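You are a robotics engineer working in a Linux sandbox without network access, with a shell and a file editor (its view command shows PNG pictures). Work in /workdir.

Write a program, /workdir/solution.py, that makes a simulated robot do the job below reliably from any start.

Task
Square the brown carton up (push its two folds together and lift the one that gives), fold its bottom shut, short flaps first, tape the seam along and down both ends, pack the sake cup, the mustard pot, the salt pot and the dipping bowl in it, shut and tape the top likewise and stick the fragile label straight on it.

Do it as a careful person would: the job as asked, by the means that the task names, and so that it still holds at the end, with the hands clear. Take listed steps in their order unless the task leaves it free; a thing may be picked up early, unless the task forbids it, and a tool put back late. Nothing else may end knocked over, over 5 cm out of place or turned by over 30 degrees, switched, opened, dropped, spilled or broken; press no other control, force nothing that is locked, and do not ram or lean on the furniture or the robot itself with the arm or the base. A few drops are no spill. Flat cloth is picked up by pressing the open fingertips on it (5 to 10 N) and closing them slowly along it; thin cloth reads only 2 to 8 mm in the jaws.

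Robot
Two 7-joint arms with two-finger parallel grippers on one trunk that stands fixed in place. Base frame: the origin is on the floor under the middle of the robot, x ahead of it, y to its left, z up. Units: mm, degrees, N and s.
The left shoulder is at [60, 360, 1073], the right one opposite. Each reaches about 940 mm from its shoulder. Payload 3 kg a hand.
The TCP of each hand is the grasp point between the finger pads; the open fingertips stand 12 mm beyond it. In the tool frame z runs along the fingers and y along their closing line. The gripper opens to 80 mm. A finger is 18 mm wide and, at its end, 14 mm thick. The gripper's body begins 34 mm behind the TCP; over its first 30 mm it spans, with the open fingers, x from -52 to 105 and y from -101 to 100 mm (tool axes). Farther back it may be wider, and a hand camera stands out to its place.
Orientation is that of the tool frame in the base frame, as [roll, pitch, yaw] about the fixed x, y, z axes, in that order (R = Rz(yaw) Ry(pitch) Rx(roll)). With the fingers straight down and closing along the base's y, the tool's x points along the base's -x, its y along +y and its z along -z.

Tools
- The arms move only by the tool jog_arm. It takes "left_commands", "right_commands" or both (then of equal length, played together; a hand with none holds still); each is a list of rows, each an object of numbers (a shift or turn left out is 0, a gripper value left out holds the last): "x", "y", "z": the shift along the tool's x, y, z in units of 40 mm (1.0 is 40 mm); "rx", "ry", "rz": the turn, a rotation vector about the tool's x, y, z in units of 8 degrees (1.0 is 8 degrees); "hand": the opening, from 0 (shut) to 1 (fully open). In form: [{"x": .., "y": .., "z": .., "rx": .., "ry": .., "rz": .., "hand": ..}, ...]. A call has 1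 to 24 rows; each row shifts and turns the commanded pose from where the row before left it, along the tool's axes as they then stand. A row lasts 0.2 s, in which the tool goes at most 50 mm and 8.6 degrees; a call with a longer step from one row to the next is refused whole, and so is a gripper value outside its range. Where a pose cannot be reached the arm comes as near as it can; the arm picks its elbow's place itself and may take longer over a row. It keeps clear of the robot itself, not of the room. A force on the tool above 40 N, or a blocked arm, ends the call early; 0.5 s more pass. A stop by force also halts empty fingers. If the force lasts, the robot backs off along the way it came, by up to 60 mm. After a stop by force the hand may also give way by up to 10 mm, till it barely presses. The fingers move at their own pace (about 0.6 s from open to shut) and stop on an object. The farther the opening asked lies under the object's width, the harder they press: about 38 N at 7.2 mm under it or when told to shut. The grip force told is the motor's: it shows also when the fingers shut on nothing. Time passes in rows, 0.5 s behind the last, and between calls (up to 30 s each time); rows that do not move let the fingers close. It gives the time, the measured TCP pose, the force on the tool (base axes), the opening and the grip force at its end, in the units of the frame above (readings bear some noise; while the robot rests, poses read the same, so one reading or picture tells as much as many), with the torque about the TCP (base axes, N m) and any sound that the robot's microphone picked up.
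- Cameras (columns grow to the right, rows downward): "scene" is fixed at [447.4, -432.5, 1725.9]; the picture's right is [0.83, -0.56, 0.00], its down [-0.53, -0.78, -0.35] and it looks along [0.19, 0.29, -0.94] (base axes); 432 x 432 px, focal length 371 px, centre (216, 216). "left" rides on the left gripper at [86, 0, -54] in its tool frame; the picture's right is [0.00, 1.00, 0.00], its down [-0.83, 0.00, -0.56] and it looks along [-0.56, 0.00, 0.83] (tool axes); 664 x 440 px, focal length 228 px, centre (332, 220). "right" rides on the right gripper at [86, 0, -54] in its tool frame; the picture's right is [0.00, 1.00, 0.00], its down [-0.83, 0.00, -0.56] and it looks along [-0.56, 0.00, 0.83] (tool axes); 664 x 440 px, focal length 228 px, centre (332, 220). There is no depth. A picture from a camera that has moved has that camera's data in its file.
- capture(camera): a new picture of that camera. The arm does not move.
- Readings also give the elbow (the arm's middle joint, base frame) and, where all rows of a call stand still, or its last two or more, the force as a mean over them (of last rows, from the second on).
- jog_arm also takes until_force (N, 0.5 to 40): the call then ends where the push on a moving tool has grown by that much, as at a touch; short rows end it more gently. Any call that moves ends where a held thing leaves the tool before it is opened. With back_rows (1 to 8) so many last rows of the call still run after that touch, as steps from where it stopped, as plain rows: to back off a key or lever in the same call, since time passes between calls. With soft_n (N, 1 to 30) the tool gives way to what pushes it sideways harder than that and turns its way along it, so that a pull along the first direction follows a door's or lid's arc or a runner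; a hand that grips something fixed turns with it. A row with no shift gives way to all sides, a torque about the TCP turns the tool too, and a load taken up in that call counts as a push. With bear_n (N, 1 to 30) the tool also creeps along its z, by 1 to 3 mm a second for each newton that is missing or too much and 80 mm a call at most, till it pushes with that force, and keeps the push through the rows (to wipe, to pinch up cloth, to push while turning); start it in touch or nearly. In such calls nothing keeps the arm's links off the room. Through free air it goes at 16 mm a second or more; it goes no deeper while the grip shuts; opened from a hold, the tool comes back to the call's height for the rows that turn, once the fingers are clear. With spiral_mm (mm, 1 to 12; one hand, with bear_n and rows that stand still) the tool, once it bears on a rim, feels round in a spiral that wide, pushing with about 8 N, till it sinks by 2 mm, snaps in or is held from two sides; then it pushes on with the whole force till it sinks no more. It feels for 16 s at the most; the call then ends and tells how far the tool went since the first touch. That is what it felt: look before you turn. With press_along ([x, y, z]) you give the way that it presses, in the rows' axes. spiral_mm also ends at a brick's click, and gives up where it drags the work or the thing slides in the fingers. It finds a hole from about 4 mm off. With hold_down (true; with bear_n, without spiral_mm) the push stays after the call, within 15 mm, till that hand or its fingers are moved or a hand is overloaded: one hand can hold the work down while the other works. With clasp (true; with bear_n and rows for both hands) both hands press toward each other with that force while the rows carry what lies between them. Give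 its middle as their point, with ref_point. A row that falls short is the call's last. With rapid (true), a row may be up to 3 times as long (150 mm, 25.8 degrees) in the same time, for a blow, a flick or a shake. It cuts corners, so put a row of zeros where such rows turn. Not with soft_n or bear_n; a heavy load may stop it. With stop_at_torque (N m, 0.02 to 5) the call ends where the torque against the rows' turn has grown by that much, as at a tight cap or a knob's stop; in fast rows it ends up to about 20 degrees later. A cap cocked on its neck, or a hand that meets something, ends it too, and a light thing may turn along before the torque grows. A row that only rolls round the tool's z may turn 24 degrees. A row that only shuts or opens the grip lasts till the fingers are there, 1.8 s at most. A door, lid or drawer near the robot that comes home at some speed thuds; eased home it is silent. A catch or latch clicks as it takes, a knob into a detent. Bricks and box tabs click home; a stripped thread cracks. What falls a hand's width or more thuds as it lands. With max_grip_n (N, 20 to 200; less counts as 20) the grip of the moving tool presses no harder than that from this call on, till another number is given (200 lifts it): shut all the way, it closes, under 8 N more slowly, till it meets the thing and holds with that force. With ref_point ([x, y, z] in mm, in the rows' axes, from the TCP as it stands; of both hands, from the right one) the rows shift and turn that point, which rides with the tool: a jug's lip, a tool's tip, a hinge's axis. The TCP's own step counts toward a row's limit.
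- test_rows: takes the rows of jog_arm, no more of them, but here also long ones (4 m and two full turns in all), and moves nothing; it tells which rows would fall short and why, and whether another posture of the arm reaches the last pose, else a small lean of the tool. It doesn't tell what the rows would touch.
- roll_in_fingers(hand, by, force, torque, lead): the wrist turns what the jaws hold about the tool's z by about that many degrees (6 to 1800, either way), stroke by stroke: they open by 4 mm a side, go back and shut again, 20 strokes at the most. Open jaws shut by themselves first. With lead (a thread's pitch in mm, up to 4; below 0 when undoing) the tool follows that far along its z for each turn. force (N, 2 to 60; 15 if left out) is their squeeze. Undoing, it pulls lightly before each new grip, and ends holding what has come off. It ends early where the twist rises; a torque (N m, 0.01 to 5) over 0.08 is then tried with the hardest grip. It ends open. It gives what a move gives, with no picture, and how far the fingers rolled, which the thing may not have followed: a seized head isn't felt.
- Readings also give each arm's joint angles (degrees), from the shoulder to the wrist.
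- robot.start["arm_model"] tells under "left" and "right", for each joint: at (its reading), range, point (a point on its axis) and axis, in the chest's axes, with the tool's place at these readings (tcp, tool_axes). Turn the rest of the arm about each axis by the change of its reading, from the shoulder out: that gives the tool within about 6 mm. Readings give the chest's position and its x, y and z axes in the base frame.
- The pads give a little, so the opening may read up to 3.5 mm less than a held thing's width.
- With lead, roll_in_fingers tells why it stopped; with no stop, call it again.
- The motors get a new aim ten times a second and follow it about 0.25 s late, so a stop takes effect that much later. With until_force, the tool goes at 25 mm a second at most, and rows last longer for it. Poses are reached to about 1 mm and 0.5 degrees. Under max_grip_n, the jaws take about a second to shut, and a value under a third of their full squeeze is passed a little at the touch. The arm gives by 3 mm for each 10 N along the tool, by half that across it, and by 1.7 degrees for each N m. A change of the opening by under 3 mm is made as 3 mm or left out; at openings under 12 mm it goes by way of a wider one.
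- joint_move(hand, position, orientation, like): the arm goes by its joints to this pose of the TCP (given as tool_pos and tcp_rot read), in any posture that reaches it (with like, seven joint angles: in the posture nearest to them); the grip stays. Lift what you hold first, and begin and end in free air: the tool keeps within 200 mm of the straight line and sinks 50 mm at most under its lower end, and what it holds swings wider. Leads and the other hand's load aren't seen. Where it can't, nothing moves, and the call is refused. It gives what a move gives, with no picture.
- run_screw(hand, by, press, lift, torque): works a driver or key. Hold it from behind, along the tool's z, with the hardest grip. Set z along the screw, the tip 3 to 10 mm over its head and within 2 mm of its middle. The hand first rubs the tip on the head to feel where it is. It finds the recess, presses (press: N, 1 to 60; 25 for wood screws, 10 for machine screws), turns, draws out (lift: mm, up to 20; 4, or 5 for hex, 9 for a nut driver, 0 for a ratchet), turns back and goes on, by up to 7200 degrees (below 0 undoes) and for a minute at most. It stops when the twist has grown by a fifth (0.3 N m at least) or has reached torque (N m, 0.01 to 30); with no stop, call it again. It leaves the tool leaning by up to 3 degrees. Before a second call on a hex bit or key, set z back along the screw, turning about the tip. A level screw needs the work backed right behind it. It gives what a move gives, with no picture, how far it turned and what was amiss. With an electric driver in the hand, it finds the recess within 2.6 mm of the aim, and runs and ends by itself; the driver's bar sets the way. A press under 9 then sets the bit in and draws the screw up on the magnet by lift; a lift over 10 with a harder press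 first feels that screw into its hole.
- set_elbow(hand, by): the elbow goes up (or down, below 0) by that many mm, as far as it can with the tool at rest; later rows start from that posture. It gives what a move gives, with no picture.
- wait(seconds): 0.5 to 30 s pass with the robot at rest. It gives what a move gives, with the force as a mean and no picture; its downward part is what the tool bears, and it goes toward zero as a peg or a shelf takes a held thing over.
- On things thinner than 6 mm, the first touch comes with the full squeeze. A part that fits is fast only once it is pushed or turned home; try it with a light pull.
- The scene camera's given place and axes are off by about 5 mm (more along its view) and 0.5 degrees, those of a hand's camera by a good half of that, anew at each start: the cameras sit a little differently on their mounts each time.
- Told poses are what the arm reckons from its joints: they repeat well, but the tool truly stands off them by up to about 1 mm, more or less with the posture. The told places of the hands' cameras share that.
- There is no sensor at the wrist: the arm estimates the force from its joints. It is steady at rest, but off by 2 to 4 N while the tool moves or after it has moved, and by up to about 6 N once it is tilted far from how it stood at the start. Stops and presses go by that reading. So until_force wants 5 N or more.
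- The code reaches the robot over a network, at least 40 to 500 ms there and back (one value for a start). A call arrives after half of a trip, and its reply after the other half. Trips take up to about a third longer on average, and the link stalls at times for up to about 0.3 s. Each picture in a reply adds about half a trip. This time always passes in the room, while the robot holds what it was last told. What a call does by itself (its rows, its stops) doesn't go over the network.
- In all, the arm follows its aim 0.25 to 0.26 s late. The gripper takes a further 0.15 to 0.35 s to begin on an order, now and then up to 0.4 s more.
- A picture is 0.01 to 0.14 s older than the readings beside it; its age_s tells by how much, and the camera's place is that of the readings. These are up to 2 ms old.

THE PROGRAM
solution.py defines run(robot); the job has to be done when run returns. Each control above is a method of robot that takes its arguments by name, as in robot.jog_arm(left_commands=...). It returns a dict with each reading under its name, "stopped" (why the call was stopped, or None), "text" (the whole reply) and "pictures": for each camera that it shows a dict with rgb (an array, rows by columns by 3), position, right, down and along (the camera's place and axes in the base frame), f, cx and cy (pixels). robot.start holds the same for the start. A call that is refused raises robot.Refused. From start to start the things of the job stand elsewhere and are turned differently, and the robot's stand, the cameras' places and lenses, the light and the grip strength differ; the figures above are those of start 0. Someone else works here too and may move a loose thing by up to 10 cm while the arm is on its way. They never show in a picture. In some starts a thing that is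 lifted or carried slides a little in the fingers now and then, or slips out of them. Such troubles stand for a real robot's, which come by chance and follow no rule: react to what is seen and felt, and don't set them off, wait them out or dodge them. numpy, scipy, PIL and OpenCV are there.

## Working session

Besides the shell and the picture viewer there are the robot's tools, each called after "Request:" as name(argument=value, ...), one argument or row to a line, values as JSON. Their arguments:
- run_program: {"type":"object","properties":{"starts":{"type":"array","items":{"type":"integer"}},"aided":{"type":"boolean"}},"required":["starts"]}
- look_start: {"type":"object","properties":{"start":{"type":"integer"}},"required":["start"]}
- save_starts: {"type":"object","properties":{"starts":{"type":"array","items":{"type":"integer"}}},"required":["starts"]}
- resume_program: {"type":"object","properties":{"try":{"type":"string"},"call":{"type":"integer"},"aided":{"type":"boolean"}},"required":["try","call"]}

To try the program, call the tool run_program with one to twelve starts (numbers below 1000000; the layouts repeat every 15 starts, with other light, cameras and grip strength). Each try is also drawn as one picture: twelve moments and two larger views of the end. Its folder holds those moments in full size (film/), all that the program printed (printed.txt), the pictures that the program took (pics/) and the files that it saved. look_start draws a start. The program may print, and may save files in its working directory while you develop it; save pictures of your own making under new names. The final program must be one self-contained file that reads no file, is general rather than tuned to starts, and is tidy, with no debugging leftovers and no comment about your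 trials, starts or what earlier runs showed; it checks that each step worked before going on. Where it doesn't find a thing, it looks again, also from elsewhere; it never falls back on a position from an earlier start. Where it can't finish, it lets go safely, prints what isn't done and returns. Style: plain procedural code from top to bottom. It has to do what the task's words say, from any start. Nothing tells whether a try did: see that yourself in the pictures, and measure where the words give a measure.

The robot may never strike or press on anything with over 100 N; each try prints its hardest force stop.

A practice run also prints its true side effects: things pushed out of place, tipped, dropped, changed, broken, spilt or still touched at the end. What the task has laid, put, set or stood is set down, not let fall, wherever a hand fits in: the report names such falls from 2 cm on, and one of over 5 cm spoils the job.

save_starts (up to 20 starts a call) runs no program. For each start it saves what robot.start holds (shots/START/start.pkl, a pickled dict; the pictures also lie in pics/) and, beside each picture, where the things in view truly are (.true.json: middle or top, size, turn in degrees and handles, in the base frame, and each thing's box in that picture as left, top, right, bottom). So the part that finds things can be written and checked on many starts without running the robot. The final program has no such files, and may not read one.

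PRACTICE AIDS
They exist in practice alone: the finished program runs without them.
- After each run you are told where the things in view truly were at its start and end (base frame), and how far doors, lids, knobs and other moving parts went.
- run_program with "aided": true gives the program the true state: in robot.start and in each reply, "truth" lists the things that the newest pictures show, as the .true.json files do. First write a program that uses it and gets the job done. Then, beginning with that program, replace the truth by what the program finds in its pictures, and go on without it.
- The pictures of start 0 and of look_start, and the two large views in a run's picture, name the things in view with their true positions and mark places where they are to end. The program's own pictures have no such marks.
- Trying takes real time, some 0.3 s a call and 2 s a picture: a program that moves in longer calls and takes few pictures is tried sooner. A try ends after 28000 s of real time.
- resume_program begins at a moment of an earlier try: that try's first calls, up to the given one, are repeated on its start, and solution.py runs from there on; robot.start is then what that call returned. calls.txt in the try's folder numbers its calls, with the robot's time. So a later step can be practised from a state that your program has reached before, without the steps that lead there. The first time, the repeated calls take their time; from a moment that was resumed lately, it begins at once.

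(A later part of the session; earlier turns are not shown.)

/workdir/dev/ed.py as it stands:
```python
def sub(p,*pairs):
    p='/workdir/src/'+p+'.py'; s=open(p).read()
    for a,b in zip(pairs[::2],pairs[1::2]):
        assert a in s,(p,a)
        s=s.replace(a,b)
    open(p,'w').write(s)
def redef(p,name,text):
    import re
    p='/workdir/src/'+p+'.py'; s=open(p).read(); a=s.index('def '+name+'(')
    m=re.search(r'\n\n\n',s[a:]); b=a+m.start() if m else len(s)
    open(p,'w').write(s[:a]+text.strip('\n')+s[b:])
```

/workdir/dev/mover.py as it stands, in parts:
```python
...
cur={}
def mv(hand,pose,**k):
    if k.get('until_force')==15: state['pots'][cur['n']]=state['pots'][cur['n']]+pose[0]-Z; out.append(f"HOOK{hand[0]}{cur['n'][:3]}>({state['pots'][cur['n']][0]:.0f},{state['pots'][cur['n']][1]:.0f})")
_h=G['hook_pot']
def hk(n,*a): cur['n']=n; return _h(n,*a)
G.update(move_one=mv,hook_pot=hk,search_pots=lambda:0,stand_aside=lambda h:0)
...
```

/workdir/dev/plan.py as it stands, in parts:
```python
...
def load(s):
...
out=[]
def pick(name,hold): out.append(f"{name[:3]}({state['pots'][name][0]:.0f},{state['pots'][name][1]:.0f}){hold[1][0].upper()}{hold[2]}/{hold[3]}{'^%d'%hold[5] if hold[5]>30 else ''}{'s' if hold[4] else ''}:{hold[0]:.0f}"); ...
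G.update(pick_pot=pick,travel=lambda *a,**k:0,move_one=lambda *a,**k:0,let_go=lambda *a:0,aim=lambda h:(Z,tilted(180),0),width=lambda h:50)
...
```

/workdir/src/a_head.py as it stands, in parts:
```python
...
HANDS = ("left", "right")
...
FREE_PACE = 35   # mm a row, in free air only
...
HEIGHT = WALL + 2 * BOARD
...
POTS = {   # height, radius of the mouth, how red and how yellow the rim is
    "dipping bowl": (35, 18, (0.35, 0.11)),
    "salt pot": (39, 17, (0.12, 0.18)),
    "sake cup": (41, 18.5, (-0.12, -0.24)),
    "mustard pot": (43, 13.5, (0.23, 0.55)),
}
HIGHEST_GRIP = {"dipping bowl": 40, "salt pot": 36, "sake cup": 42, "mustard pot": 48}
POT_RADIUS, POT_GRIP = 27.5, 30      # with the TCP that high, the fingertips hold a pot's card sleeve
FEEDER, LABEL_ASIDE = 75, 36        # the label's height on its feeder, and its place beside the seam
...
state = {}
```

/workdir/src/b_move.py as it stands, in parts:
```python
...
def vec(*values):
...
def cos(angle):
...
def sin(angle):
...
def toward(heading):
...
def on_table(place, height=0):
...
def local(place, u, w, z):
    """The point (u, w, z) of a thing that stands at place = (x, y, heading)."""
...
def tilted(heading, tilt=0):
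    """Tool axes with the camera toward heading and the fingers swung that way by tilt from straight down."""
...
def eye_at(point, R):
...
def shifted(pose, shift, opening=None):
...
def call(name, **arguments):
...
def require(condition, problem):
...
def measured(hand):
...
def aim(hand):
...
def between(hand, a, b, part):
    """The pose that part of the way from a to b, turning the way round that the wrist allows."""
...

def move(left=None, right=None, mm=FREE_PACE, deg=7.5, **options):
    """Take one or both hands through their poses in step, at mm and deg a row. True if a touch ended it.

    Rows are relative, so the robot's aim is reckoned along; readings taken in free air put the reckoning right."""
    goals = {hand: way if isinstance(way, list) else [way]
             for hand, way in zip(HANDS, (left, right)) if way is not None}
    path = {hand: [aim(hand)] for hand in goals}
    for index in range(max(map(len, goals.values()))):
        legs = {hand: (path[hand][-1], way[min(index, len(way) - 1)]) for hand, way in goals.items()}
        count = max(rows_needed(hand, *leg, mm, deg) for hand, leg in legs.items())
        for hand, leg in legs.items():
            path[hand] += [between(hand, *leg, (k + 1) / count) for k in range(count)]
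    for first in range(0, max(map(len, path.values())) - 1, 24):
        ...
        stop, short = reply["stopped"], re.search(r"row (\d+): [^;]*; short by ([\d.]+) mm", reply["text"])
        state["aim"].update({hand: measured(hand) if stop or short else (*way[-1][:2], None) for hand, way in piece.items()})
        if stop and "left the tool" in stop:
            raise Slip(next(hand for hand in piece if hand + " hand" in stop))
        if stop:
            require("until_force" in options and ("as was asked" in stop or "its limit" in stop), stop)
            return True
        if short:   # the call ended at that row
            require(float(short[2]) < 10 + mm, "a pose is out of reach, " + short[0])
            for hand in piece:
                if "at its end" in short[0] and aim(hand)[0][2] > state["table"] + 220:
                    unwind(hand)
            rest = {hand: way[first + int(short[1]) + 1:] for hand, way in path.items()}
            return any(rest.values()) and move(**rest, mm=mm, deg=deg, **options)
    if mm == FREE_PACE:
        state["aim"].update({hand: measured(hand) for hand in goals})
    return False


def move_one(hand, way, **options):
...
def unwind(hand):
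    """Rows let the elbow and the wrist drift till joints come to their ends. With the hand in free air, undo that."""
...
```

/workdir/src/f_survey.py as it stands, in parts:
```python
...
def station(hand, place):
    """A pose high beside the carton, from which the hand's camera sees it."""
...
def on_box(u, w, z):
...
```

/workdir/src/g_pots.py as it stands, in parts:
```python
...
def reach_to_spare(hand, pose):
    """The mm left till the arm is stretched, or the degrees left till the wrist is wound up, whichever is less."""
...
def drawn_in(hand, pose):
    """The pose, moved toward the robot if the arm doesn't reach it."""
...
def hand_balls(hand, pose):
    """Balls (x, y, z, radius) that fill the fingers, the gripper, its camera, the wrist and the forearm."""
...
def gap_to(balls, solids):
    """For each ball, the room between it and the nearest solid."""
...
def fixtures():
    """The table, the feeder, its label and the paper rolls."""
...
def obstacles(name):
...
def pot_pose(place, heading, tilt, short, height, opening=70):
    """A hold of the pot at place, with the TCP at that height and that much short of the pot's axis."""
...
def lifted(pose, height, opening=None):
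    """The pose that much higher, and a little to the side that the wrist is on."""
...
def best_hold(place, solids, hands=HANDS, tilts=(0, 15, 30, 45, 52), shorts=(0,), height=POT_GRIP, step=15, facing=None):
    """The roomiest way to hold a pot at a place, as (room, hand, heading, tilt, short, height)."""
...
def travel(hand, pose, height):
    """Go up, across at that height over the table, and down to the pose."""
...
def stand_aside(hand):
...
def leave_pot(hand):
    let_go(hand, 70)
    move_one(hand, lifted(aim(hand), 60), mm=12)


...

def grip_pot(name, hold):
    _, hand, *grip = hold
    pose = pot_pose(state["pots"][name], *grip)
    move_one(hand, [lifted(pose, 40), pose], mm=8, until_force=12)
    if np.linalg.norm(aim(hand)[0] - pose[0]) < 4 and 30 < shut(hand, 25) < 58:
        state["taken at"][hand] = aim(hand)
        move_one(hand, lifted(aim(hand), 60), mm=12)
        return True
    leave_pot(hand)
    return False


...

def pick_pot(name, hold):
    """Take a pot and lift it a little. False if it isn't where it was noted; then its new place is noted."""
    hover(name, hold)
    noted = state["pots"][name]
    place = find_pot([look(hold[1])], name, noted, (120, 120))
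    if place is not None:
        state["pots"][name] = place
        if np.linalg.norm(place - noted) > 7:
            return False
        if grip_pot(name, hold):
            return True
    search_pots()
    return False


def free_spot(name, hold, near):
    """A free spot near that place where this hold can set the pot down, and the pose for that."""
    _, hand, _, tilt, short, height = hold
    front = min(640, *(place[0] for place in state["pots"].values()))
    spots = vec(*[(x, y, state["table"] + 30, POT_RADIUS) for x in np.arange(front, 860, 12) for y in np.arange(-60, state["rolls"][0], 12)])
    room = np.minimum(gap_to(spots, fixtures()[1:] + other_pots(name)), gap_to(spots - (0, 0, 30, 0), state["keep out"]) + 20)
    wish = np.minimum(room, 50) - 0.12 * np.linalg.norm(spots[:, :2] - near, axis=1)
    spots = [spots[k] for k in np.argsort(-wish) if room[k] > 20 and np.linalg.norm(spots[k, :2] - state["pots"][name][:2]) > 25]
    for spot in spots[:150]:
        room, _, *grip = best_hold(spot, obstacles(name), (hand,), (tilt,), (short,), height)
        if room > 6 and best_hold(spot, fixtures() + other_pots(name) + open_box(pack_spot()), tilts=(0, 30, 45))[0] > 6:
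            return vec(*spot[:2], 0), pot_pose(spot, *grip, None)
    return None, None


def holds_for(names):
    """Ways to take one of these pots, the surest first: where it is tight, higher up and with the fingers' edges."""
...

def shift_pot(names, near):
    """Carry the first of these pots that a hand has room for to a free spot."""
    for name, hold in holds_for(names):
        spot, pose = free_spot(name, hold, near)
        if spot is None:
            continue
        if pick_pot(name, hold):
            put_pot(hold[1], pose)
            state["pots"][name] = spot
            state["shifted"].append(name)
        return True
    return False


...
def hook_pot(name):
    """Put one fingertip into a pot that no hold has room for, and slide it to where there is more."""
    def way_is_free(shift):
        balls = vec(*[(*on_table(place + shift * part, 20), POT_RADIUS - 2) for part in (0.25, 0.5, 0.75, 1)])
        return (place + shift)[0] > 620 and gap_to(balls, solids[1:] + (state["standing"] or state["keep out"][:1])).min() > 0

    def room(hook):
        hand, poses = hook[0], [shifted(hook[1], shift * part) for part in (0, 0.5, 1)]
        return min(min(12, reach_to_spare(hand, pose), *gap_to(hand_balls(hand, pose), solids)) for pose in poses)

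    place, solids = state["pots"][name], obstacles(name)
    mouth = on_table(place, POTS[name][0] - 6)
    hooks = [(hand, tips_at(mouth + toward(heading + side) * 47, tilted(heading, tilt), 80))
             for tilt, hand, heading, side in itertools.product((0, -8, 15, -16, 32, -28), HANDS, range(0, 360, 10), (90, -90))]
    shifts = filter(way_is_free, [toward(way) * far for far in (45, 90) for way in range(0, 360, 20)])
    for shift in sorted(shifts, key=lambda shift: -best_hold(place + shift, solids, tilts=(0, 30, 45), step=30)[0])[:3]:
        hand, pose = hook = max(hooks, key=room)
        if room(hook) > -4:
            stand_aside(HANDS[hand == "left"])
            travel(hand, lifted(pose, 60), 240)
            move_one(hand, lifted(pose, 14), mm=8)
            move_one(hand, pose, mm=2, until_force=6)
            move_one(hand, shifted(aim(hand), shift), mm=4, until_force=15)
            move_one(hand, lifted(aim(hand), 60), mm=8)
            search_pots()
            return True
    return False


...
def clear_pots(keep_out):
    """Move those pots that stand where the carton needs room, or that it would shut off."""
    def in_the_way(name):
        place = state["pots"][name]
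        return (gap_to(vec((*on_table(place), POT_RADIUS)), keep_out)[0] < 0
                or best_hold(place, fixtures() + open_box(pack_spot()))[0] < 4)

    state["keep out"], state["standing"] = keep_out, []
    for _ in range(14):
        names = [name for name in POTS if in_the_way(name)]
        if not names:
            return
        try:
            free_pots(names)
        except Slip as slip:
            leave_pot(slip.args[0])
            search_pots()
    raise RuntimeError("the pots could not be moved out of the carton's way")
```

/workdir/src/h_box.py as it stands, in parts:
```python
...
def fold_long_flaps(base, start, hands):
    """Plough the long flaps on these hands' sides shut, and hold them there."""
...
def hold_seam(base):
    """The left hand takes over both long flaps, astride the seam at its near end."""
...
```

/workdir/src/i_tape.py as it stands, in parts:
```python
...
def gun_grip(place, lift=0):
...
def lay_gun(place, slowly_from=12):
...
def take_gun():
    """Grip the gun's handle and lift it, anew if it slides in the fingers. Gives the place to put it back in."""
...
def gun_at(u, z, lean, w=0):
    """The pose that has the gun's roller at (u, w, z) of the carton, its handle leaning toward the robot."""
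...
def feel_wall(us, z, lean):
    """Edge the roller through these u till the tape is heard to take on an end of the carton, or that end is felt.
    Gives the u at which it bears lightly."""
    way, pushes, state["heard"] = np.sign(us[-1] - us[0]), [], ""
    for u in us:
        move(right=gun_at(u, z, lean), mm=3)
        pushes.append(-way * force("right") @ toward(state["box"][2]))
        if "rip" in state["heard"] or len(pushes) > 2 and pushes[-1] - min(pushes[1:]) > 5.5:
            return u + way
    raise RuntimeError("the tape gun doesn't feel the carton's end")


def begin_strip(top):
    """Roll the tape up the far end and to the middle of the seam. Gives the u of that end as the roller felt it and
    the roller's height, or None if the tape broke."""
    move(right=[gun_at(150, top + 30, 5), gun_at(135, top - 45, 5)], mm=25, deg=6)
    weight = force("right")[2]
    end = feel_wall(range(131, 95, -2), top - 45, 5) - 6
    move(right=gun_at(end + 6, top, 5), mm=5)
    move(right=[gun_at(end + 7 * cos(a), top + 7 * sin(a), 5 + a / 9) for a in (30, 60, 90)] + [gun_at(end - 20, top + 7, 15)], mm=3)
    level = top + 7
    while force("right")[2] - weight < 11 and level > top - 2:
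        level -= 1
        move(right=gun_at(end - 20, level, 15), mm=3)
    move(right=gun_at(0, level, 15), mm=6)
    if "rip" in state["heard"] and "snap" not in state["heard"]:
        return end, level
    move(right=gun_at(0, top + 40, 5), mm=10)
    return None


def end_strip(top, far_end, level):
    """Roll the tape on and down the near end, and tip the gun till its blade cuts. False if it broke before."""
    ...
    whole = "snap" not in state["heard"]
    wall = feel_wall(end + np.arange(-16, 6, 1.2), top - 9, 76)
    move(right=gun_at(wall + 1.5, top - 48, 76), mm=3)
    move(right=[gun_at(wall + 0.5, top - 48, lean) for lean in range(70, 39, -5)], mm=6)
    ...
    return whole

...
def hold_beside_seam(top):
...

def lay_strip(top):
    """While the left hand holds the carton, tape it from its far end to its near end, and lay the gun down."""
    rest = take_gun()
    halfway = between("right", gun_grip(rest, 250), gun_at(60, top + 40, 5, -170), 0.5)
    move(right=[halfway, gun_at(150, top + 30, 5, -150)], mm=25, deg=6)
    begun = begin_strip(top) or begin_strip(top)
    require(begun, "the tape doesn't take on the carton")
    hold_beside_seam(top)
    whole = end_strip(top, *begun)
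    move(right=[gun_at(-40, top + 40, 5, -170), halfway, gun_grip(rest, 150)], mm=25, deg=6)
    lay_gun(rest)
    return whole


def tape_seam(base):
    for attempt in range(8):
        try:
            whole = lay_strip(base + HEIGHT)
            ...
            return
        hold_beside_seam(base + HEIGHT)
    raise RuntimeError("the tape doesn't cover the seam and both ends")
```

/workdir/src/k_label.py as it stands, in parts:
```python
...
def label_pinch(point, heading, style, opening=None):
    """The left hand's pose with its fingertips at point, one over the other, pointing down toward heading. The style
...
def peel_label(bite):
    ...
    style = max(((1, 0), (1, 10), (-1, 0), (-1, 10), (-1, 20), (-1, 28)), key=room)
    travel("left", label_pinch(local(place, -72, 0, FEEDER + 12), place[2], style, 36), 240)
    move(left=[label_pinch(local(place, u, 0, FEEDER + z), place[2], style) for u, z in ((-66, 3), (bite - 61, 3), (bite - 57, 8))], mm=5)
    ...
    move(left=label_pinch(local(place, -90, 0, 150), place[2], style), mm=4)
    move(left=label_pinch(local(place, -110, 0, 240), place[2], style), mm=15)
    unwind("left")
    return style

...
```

```bash
cd /workdir/dev; cat > e24.py <<'EOF'
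from ed import *
sub('b_move','''            require(float(short[2]) < 10 + mm, "a pose is out of reach, " + short[0])
            for hand in piece:
                if "at its end" in short[0] and aim(hand)[0][2] > state["table"] + 220:
                    unwind(hand)
''','''            require(slack > float(short[2]), "a pose is out of reach, " + short[0])
''','move(**rest, mm=mm, deg=deg, **options)','move(**rest, mm=mm, deg=deg, slack=slack - 3, **options)',
'mm=FREE_PACE, deg=7.5, **options):','mm=FREE_PACE, deg=7.5, slack=20, **options):',
'''    Rows are relative, so the robot's aim is reckoned along; readings taken in free air put the reckoning right."""''',
'''    Rows are relative, so the robot's aim is reckoned along; readings taken in free air put the reckoning right.
    A few rows may fall short, by up to slack."""''')
EOF
python3 e24.py; python3 - <<'EOF' > lb.py
from plan import *
L=[]
for s in range(15):
    load(s); place=state['label']
    def room(style):
        pose = label_pinch(local(place, -66, 0, FEEDER + 3), place[2], style, 36)
        return min(8, *gap_to(hand_balls("left", pose), fixtures()[3:]))
    L.append((s,place.round().tolist(),max(((1, 0), (1, 10), (-1, 0), (-1, 10), (-1, 20), (-1, 28)), key=room)))
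print('LL=',L)
print('''
def lbt():
    state["box"]=vec(677,-180,-20); state["table"]=740; stand_aside("right")
    def q(): return ','.join(str(int(state["reading"]["left_joint angles"][j])) for j in (2,4,5))
    for s,place,style in LL:
      place=vec(*place); out=f"{s} {place[1]:.0f}/{place[2]:.0f} {style}"
      for mode in 'AB':
        try:
            state["table"]=740 if place[1]<150 else 770
            move(left=station("left",state["box"])); unwind("left"); move(left=station("left",state["box"])); unwind("left")
            travel("left",eye_at(on_table((720, place[1]), 300), tilted(150, 10)),260)
            pre=label_pinch(local(place, -72, 0, FEEDER + 12), place[2], style, 36)
            out+=' |'+mode
            if mode=='A':
                travel("left",drawn_in("left",(local(place,-110,0,240),tilted(place[2]+90*style[0]),36)),240); unwind("left")
            else:
                try:
                    call("joint_move", hand="left", position=local(place,-72,0,240).tolist(), orientation=Rotation.from_matrix(pre[1]).as_euler("xyz",degrees=True).tolist(), like=[15,30,0,90,0,60,-70*style[0]-20])
                    state["aim"]["left"]=measured("left")
                except state["robot"].Refused as e: out+='refused'
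            travel("left",pre,240); out+=' '+q()
            move(left=label_pinch(local(place, -110, 0, 240), place[2], style)); out+=' '+q()
            state["table"]=740
            arc = [label_pinch(on_box(57 - 100 * cos(a), LABEL_ASIDE, HEIGHT + 100 * sin(a)), -20, style) for a in (55,15)]
            move(left=shifted(arc[0], Z * 40), mm=20); out+=' '+q()
            move(left=arc); out+=' '+q()
        except RuntimeError as e: out+=' FAIL '+q()
      print(out)
''')
EOF
cd ..; dev/build add=lb.py only=lbt
```

```text
built 1717
```

Request:
run_program(
  starts=[12],
  aided=true,
)

```text
start 12: the program ran to its end; ended at 487 s after 191 calls; force stops 0; side effects: none; picture: runs/078_start12/film.png
truly, at the start (base frame, mm): brown carton middle [736.0, -35.0, 742.0], turned -82.0 degrees; sake cup middle [728.0, 129.0, 760.0], turned 131.0 degrees; brown carton inside top [692.0, -41.0, 818.0], turned -82.0 degrees; mustard pot middle [748.0, 405.0, 761.0], turned -166.0 degrees; salt pot middle [661.0, 399.0, 759.0], turned -73.0 degrees; dipping bowl middle [656.0, 264.0, 757.0], turned 8.0 degrees; fragile label middle [873.0, 322.0, 815.0], turned -120.0 degrees; brown carton back bottom flap middle [668.0, -196.0, 751.0], turned to 0.0 degrees (shut 90.0, open 0.0); brown carton front bottom flap middle [648.0, -47.0, 742.0], turned to 0.0 degrees (shut 90.0, open 0.0); brown carton left bottom flap middle [648.0, -17.0, 748.0], turned to 0.0 degrees (shut 90.0, open 0.0); brown carton back wall middle [756.0, -184.0, 751.0], turned to 178.0 degrees (shut 90.0, open 0.0); brown carton left wall middle [732.0, -5.0, 748.0], turned to 2.0 degrees (shut 90.0, open 0.0); brown carton back top flap middle [844.0, -172.0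, 751.0], turned to 0.0 degrees (shut 90.0, open 0.0); brown carton front top flap middle [824.0, -23.0, 742.0], turned to 0.0 degrees (shut 90.0, open 0.0); brown carton left top flap middle [816.0, 6.0, 748.0], turned to 0.0 degrees (shut 90.0, open 0.0)
truly, at the end (base frame, mm): brown carton middle [736.0, -35.0, 742.0], turned -82.0 degrees; sake cup middle [728.0, 129.0, 760.0], turned 131.0 degrees; brown carton inside top [692.0, -41.0, 818.0], turned -82.0 degrees; mustard pot middle [748.0, 405.0, 761.0], turned -166.0 degrees; salt pot middle [661.0, 399.0, 759.0], turned -73.0 degrees; dipping bowl middle [656.0, 264.0, 757.0], turned 8.0 degrees; fragile label middle [873.0, 322.0, 815.0], turned -120.0 degrees; brown carton left wall middle [732.0, -5.0, 748.0], turned to 2.0 degrees (shut 90.0, open 0.0); brown carton left top flap middle [816.0, 6.0, 748.0], turned to 0.0 degrees (shut 90.0, open 0.0); brown carton left bottom flap middle [648.0, -17.0, 748.0], turned to 0.0 degrees (shut 90.0, open 0.0); brown carton front bottom flap middle [648.0, -47.0, 742.0], turned to 0.0 degrees (shut 90.0, open 0.0); brown carton back wall middle [756.0, -184.0, 751.0], turned to 178.0 degrees (shut 90.0, open 0.0); brown carton back top flap middle [844.0, -172.0, 751.0], turned to 0.0 degrees (shut 90.0, open 0.0); label feeder middle [895.0, 309.0, 777.0], turned -120.0 degrees; brown carton back bottom flap middle [668.0, -196.0, 751.0], turned to 0.0 degrees (shut 90.0, open 0.0); brown carton right bottom flap middle [676.0, -225.0, 744.0], turned to -0.0 degrees (shut 90.0, open 0.0)
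truly, parts that move: brown carton back bottom flap turns from 90 (shut) to 0 (open) degrees: 0 at the start, 0 to 0 on the way, 0 at the end; brown carton front bottom flap turns from 90 (shut) to 0 (open) degrees: 0 at the start, 0 to 0 on the way, 0 at the end; brown carton left bottom flap turns from 90 (shut) to 0 (open) degrees: 0 at the start, 0 to 0 on the way, 0 at the end; brown carton back wall turns from 90 (shut) to 0 (open) degrees: 178 at the start, 178 to 178 on the way, 178 at the end; brown carton left wall turns from 90 (shut) to 0 (open) degrees: 2 at the start, 2 to 2 on the way, 2 at the end; brown carton back top flap turns from 90 (shut) to 0 (open) degrees: 0 at the start, 0 to 0 on the way, 0 at the end; brown carton front top flap turns from 90 (shut) to 0 (open) degrees: 0 at the start, 0 to 0 on the way, 0 at the end; brown carton left top flap turns from 90 (shut) to 0 (open) degrees: 0 at the start, 0 to 0 on the way, 0 at the end
0 96/2 (1, 0) FAIL -5,3,98 FAIL -1,0,98
1 106/-15 (-1, 0) FAIL 0,0,100 FAIL -1,0,98
2 215/-18 (-1, 0) |A 41,37,-21 31,49,-7 -46,53,5 -27,57,-11 |B 49,50,-24 23,67,-5 -47,56,5 -26,60,-11
3 264/24 (1, 0) |A -46,-51,1 -45,-52,15 -24,-48,3 -47,-50,-11 |B -51,-5,-2 -63,-11,7 -33,-15,0 -40,-12,-12
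4 280/0 (1, 0) |A -9,7,-25 -21,11,-13 -38,26,0 -31,27,-12 |B -32,-21,-25 -37,-27,-13 -33,-16,0 -41,-13,-12
5 219/-16 (-1, 0) |A 23,12,-19 25,17,-9 -42,42,2 -29,44,-11 |B 44,49,-23 18,64,-5 -47,55,5 -27,60,-11
6 153/-17 (-1, 0) FAIL -7,4,99 |B 37,55,-22 3,67,-3 -46,54,4 -27,58,-11
7 55/-5 (1, 0) FAIL -6,4,98 FAIL -13,11,98
8 89/9 (1, 0) FAIL -14,11,97 FAIL -8,6,97
9 140/9 (1, 0) |A -43,-42,-4 -41,-46,5 -24,-46,3 -46,-47,-11 |B -41,48,-3 -56,45,5 -41,42,1 -29,41,-12
10 83/-8 (1, 0) FAIL -6,5,99 FAIL -2,1,97
11 46/-1 (1, 0) FAIL 0,0,99 FAIL 0,0,96
12 322/-30 (-1, 20) |A 46,33,-31 44,49,-17 -76,50,28 -70,55,20 |B 28,16,-27 32,20,-15 -76,51,28 -70,56,20
13 282/9 (1, 0) |A -45,-22,-20 -53,-29,-7 -32,-27,0 -43,-24,-12 |B -4,48,-24 -47,66,-4 -47,55,5 -28,61,-10
14 91/-19 (1, 10) FAIL -19,15,98 FAIL -12,9,98
OK to lbt 191
```

```bash
cd /workdir; sed -i 's/travel("left",eye_at(on_table((720, place\[1\]), 300), tilted(150, 10)),260)/travel("left",drawn_in("left",eye_at(on_table((720, place[1]), 300), tilted(150, 10))),260)/; s/for s,place,style in LL:/for s,place,style in [LL[k] for k in (0,1,6,7,8,10,11,14)]+[(14,LL[14][1],(-1,10))]:/' dev/lb.py; dev/build add=lb.py only=lbt
```

```text
built 1717
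```

Request:
run_program(
  starts=[12],
  aided=true,
)

```text
start 12: the program ran to its end; ended at 398 s after 154 calls; force stops 0; side effects: none; picture: runs/079_start12/film.png
truly, at the start (base frame, mm): brown carton middle [736.0, -35.0, 742.0], turned -82.0 degrees; sake cup middle [728.0, 129.0, 760.0], turned 131.0 degrees; brown carton inside top [692.0, -41.0, 818.0], turned -82.0 degrees; mustard pot middle [748.0, 405.0, 761.0], turned -166.0 degrees; salt pot middle [661.0, 399.0, 759.0], turned -73.0 degrees; dipping bowl middle [656.0, 264.0, 757.0], turned 8.0 degrees; fragile label middle [873.0, 322.0, 815.0], turned -120.0 degrees; brown carton back bottom flap middle [668.0, -196.0, 751.0], turned to 0.0 degrees (shut 90.0, open 0.0); brown carton front bottom flap middle [648.0, -47.0, 742.0], turned to 0.0 degrees (shut 90.0, open 0.0); brown carton left bottom flap middle [648.0, -17.0, 748.0], turned to 0.0 degrees (shut 90.0, open 0.0); brown carton back wall middle [756.0, -184.0, 751.0], turned to 178.0 degrees (shut 90.0, open 0.0); brown carton left wall middle [732.0, -5.0, 748.0], turned to 2.0 degrees (shut 90.0, open 0.0); brown carton back top flap middle [844.0, -172.0, 751.0], turned to 0.0 degrees (shut 90.0, open 0.0); brown carton front top flap middle [824.0, -23.0, 742.0], turned to 0.0 degrees (shut 90.0, open 0.0); brown carton left top flap middle [816.0, 6.0, 748.0], turned to 0.0 degrees (shut 90.0, open 0.0)
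truly, at the end (base frame, mm): brown carton middle [736.0, -35.0, 742.0], turned -82.0 degrees; sake cup middle [728.0, 129.0, 760.0], turned 131.0 degrees; brown carton inside top [692.0, -41.0, 818.0], turned -82.0 degrees; mustard pot middle [748.0, 405.0, 761.0], turned -166.0 degrees; salt pot middle [661.0, 399.0, 759.0], turned -73.0 degrees; dipping bowl middle [656.0, 264.0, 757.0], turned 8.0 degrees; fragile label middle [873.0, 322.0, 815.0], turned -120.0 degrees; brown carton back bottom flap middle [668.0, -196.0, 751.0], turned to 0.0 degrees (shut 90.0, open 0.0); brown carton front bottom flap middle [648.0, -47.0, 742.0], turned to 0.0 degrees (shut 90.0, open 0.0); brown carton right bottom flap middle [676.0, -225.0, 744.0], turned to -0.0 degrees (shut 90.0, open 0.0); brown carton left bottom flap middle [648.0, -17.0, 748.0], turned to 0.0 degrees (shut 90.0, open 0.0); brown carton back wall middle [756.0, -184.0, 751.0], turned to 178.0 degrees (shut 90.0, open 0.0); brown carton left wall middle [732.0, -5.0, 748.0], turned to 2.0 degrees (shut 90.0, open 0.0); brown carton back top flap middle [844.0, -172.0, 751.0], turned to 0.0 degrees (shut 90.0, open 0.0); brown carton front top flap middle [824.0, -23.0, 742.0], turned to 0.0 degrees (shut 90.0, open 0.0); brown carton left top flap middle [816.0, 6.0, 748.0], turned to 0.0 degrees (shut 90.0, open 0.0)
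truly, parts that move: brown carton back bottom flap turns from 90 (shut) to 0 (open) degrees: 0 at the start, 0 to 0 on the way, 0 at the end; brown carton front bottom flap turns from 90 (shut) to 0 (open) degrees: 0 at the start, 0 to 0 on the way, 0 at the end; brown carton left bottom flap turns from 90 (shut) to 0 (open) degrees: 0 at the start, 0 to 0 on the way, 0 at the end; brown carton back wall turns from 90 (shut) to 0 (open) degrees: 178 at the start, 178 to 178 on the way, 178 at the end; brown carton left wall turns from 90 (shut) to 0 (open) degrees: 2 at the start, 2 to 2 on the way, 2 at the end; brown carton back top flap turns from 90 (shut) to 0 (open) degrees: 0 at the start, 0 to 0 on the way, 0 at the end; brown carton front top flap turns from 90 (shut) to 0 (open) degrees: 0 at the start, 0 to 0 on the way, 0 at the end; brown carton left top flap turns from 90 (shut) to 0 (open) degrees: 0 at the start, 0 to 0 on the way, 0 at the end
0 96/2 (1, 0) |A -52,-36,-15 -54,-45,-3 -27,-41,1 -46,-39,-12 |B -27,48,-16 -53,52,-2 -44,48,4 -29,48,-11
1 106/-15 (-1, 0) |A 8,29,-17 0,36,-10 -42,44,2 -28,47,-11 |B 23,53,-20 -6,66,-6 -46,54,5 -27,58,-11
6 153/-17 (-1, 0) |A 25,36,-19 11,46,-7 -44,49,3 -28,52,-11 |B 39,56,-23 3,67,-4 -46,53,5 -27,57,-11
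7 55/-5 (1, 0) |A -38,-21,-13 -40,-28,-5 -31,-28,0 -43,-24,-12 |B -22,39,-14 -41,45,-2 -42,43,2 -29,43,-11
8 89/9 (1, 0) |A -37,-27,3 -40,-32,9 -28,-38,1 -45,-35,-12 |B -45,20,2 -53,19,8 -37,11,0 -35,12,-12
10 83/-8 (1, 0) |A -28,-16,-14 -28,-22,-7 -34,-15,0 -40,-11,-11 |B -33,-33,-14 -26,-41,-5 -28,-40,1 -46,-37,-12
11 46/-1 (1, 0) |A -35,-35,-3 -32,-39,3 -27,-43,1 -47,-41,-12 |B -35,31,-4 -46,35,3 -39,28,0 -32,29,-11
14 91/-19 (1, 10) |A -28,-11,-16 -32,-16,-9 -48,-4,8 -49,-2,-1 |B -44,-50,-18 -29,-63,-6 -22,-55,17 -34,-67,9
14 91/-19 (-1, 10) |A -18,17,-16 -25,19,-9 -60,41,13 -53,50,3 |B -3,54,-18 -26,61,-6 -64,52,16 -55,56,4
OK to lbt 154
```

```bash
cd /workdir/dev; cat > e25.py <<'EOF'
from ed import *
sub('k_label','''240), place[2], style), mm=15)
    unwind("left")
''','''240), place[2], style), mm=15)
''','''    travel("left", label_pinch(local(place, -72''','''    travel("left", drawn_in("left", (local(place, -110, 0, 240), tilted(place[2] + 90 * style[0]), 36)), 240)
    unwind("left")   # turned first and tilted after, the wrist doesn't flip over
    travel("left", label_pinch(local(place, -72''')
EOF
python3 e25.py; python3 - <<'EOF'
import pickle,glob,numpy as np
for f in ['065_start15','066_start21','067_start3','067_start2','073_start102','073_start104']:
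    q=pickle.load(open(f'/workdir/runs/{f}/dev.pkl','rb'))['q']
    for part in (0,1):
        i=[k for k,r in enumerate(q) if r[1]=='lay_strip' and q[k-1][1]=='take_gun'][-part]
        j=next(k for k in range(i,len(q)) if q[k][1]=='lay_gun')
        rows=[q[i-1],q[i+1]]+[r for r in q[i+2:j+1] if r[1] in('end_strip','lay_strip')]
        print(f[:3],*[','.join(str(int(r[3][j])) for j in (2,4,5)) for r in rows],sep=' | ')
EOF
```

```text
065 | -17,15,71 | 7,96,74 | 18,123,74 | 22,130,78 | 20,126,80 | 16,119,75 | 14,115,70 | -9,44,75 | -15,13,71
065 | 21,-19,73 | 52,64,51 | 87,112,48 | 68,116,56 | 57,112,55 | 75,107,48 | 103,104,37 | 49,6,62 | 30,-28,74
066 | 3,3,29 | 20,76,56 | 38,140,54 | 50,161,67 | 51,157,72 | 39,131,56 | 29,110,54 | 9,39,50 | 2,2,29
066 | 29,-23,31 | 54,49,38 | 100,142,39 | 72,148,67 | 56,142,67 | 90,132,38 | 109,120,4 | 60,6,39 | 37,-33,34
067 | -1,17,27 | 4,76,75 | 26,141,51 | 36,162,65 | 34,158,71 | 25,132,52 | 18,109,48 | -2,49,54 | -4,19,26
067 | 40,-23,28 | 58,45,52 | 105,142,42 | 111,164,81 | 139,163,89 | 125,134,54 | 130,112,29 | 61,24,40 | 39,-21,28
067 | -4,16,28 | 9,82,59 | 23,141,48 | 32,162,64 | 31,159,69 | 22,132,50 | 16,108,46 | -5,45,51 | -7,18,28
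067 | 115,68,50 | 130,116,86 | 124,142,51 | 129,160,80 | 138,163,89 | 124,134,56 | 130,113,30 | 57,20,38 | 36,-22,28
073 | -46,44,35 | -32,99,77 | -15,137,41 | -9,154,61 | -11,152,71 | -19,127,45 | -20,101,33 | -47,54,53 | -45,42,34
073 | -46,44,35 | -32,99,77 | -15,137,41 | -9,154,61 | -11,152,71 | -19,127,45 | -20,101,33 | -47,54,53 | -45,42,34
073 | -19,20,50 | 1,83,64 | 17,136,50 | 24,155,65 | 22,152,71 | 15,127,51 | 10,105,48 | -14,40,59 | -19,20,49
073 | -24,26,51 | -2,89,65 | 11,142,58 | 14,154,77 | 12,150,82 | 10,132,57 | 8,113,49 | -15,43,57 | -21,22,50
```

```bash
cd /workdir/dev; cat > e26.py <<'EOF'
from ed import *
sub('i_tape','''    Gives the u at which it bears lightly."""''','''    Gives the u at which it bears lightly, or None."""''',
'''    raise RuntimeError("the tape gun doesn't feel the carton's end")''','''    return None''',
'''or None if the tape broke."""''','''or None if the tape didn't take."""''',
'''    end = feel_wall(range(131, 95, -2), top - 45, 5) - 6
    move(right=gun_at(end + 6, top, 5), mm=5)
''','''    wall = feel_wall(range(131, 99, -2), top - 45, 5)
    if wall is None:
        move(right=gun_at(150, top - 45, 5), mm=10)
        return None
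    end = wall - 6
    move(right=gun_at(wall, top, 5), mm=5)
''','''top - 9, 76)
    move(right=gun_at(wall + 1.5''','''top - 9, 76) or end + 5
    move(right=gun_at(wall + 1.5''')
redef('i_tape','lay_strip','''
def lay_strip(top):
    """While the left hand holds the carton, tape it from its far end to its near end, and lay the gun down.
    True if the tape went on in one piece."""
    rest = take_gun()
    halfway = between("right", gun_grip(rest, 250), gun_at(60, top + 40, 5, -170), 0.5)
    move(right=[halfway, gun_at(150, top + 30, 5, -150)], mm=25, deg=6)
    begun, whole = begin_strip(top) or begin_strip(top), False
    if begun:
        hold_beside_seam(top)
        whole = end_strip(top, *begun)
    else:
        move(right=gun_at(150, top + 40, 5), mm=10)
    move(right=[gun_at(-40, top + 40, 5, -170), halfway, gun_grip(rest, 150)], mm=25, deg=6)
    lay_gun(rest)
    return whole
''')
sub('i_tape','''            return
        hold_beside_seam(base + HEIGHT)
''','''            return
        fold_long_flaps(base, 20, HANDS)
        hold_seam(base)
''')
sub('g_pots','def grip_pot(name, hold):\n','def grip_pot(name, hold, lift=60):\n','''        move_one(hand, lifted(aim(hand), 60), mm=12)
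        return True''','''        move_one(hand, lifted(aim(hand), lift), mm=12)
        return True''','def pick_pot(name, hold):','def pick_pot(name, hold, lift=60):',
'''        if grip_pot(name, hold):
            return True''','''        if grip_pot(name, hold, lift):
            return True''',
'''def shift_pot(names, near):
    """Carry the first of these pots that a hand has room for to a free spot."""
    for name, hold in holds_for(names):
''','''def ways_out(name):
    """Short slides of a pot over free table as (room for a hand at the end, shift), the roomiest first."""
    place, solids, ways = state["pots"][name], obstacles(name), []
    for shift in (toward(way) * far for far in (45, 70, 100) for way in range(0, 360, 15)):
        balls = vec(*[(*on_table(place + shift * part, 20), POT_RADIUS - 2) for part in (0.25, 0.5, 0.75, 1)])
        if (place + shift)[0] > 620 and gap_to(balls, solids[1:] + (state["standing"] or state["keep out"][:1])).min() > 0:
            ways.append((best_hold(place + shift, solids, tilts=(0, 30, 45))[0], shift))
    return sorted(ways, key=lambda way: -way[0])


def slide_pot(name, hold):
    """Slide a pot to where it can be held better. False if there is no way to such a place."""
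    room, hand, *grip = hold
    for room_there, shift in ways_out(name):
        poses = [pot_pose(state["pots"][name] + shift * part, *grip, 70 if part == 1 else 50) for part in (0.33, 0.66, 1)]
        on_the_way = min(min(reach_to_spare(hand, pose), *gap_to(hand_balls(hand, pose), obstacles(name))) for pose in poses)
        if room_there > 5 and on_the_way > min(room, 2) - 1:
            if pick_pot(name, hold, 1):
                move_one(hand, shifted(aim(hand), shift), mm=4, until_force=15)
                state["pots"][name] = state["pots"][name] + shift
                leave_pot(hand)
            return True
    return False


def shift_pot(names, near):
    """Carry the first of these pots that a hand has room for to a free spot. Held by its shoulder, a pot may
    slip out, so it is rather slid."""
    for name, hold in holds_for(names):
        if hold[5] == HIGHEST_GRIP[name] and slide_pot(name, hold):
            return True
''','''    def way_is_free(shift):
        balls = vec(*[(*on_table(place + shift * part, 20), POT_RADIUS - 2) for part in (0.25, 0.5, 0.75, 1)])
        return (place + shift)[0] > 620 and gap_to(balls, solids[1:] + (state["standing"] or state["keep out"][:1])).min() > 0

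''','','''    shifts = filter(way_is_free, [toward(way) * far for far in (45, 90) for way in range(0, 360, 20)])
    for shift in sorted(shifts, key=lambda shift: -best_hold(place + shift, solids, tilts=(0, 30, 45), step=30)[0])[:3]:
''','''    for _, shift in ways_out(name)[:3]:
''','for _ in range(14):\n        names','for _ in range(20):\n        names')
EOF
python3 e26.py; sed -i 's/def pick(name,hold): out.append(f"{name/def pick(name,hold,lift=60): out.append(("SLIDE" if lift<5 else "")+f"{name/' plan.py; python3 plan.py | grep "SLIDE\|!!!\|\^" | sed 's/ [^ ]*\*//g' | cut -c1-300
```

```text
1 drag0 dip(888,-37)R375/45s:10 sal(687,32)R180/0:24 SLIDEmus(776,181)L265/-6^48:6 | 4s
3 drag0 | SLIDEmus(667,344)L255/-22^48:8 mus(635,312)L270/0:13 2s
4 drag0 sal(793,163)L75/30:25 dip(798,399)L255/-14^40s:-2 | mus(771,281)L0/30:13 sal(667,300)L180/0:24 4s
5 drag0 sal(779,75)L180/0:24 sak(624,100)R165/0:23 | SLIDEdip(614,308)L255/-22^40s:-0 dip(663,259)L255/0:18 3s
6 drag26 sal(788,3)R360/15:24 mus(887,-34)R375/45s:10 dip(788,239)L275/-14^40:2 | sak(798,165)L15/30s:19 3s
7 drag52 sal(910,-175)R360/45:20 sak(678,-4)R180/0:24 SLIDEdip(777,128)L270/2^40:-0 SLIDEmus(596,170)R265/-22^48s:-0 | SLIDEdip(709,110)R230/-14^40s:8 mus(631,109)R255/0:20 14s
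10 drag42 mus(783,21)L-15/15:18 SLIDEsal(767,193)L255/-14^36:2 | dip(639,199)L90/45:8 sal(735,161)L255/0:11 3s
12 drag0 sak(728,129)R360/30:25 SLIDEmus(748,405)L280/-22^48:5 | mus(748,335)L45/30:16 sal(661,399)L90/52:17 3s
```

```bash
cd /workdir/dev; python3 - <<'EOF'
from ed import *
sub('g_pots','if hold[5] == HIGHEST_GRIP[name] and','if hold[5] > POTS[name][0] and')
s=open('mover.py').read()
s=s.replace("if k.get('until_force')==15:","if k.get('until_force')==15 and cur.get('n'):").replace("def hk(n,*a): cur['n']=n; return _h(n,*a)","def hk(n,*a): cur['n']=n; r=_h(n,*a); cur['n']=None; return r")
open('mover.py','w').write(s)
EOF
(timeout 900 python3 mover.py > /tmp/mover.out 2>&1 &); cd ..; dev/build
```

```text
built 1719
```

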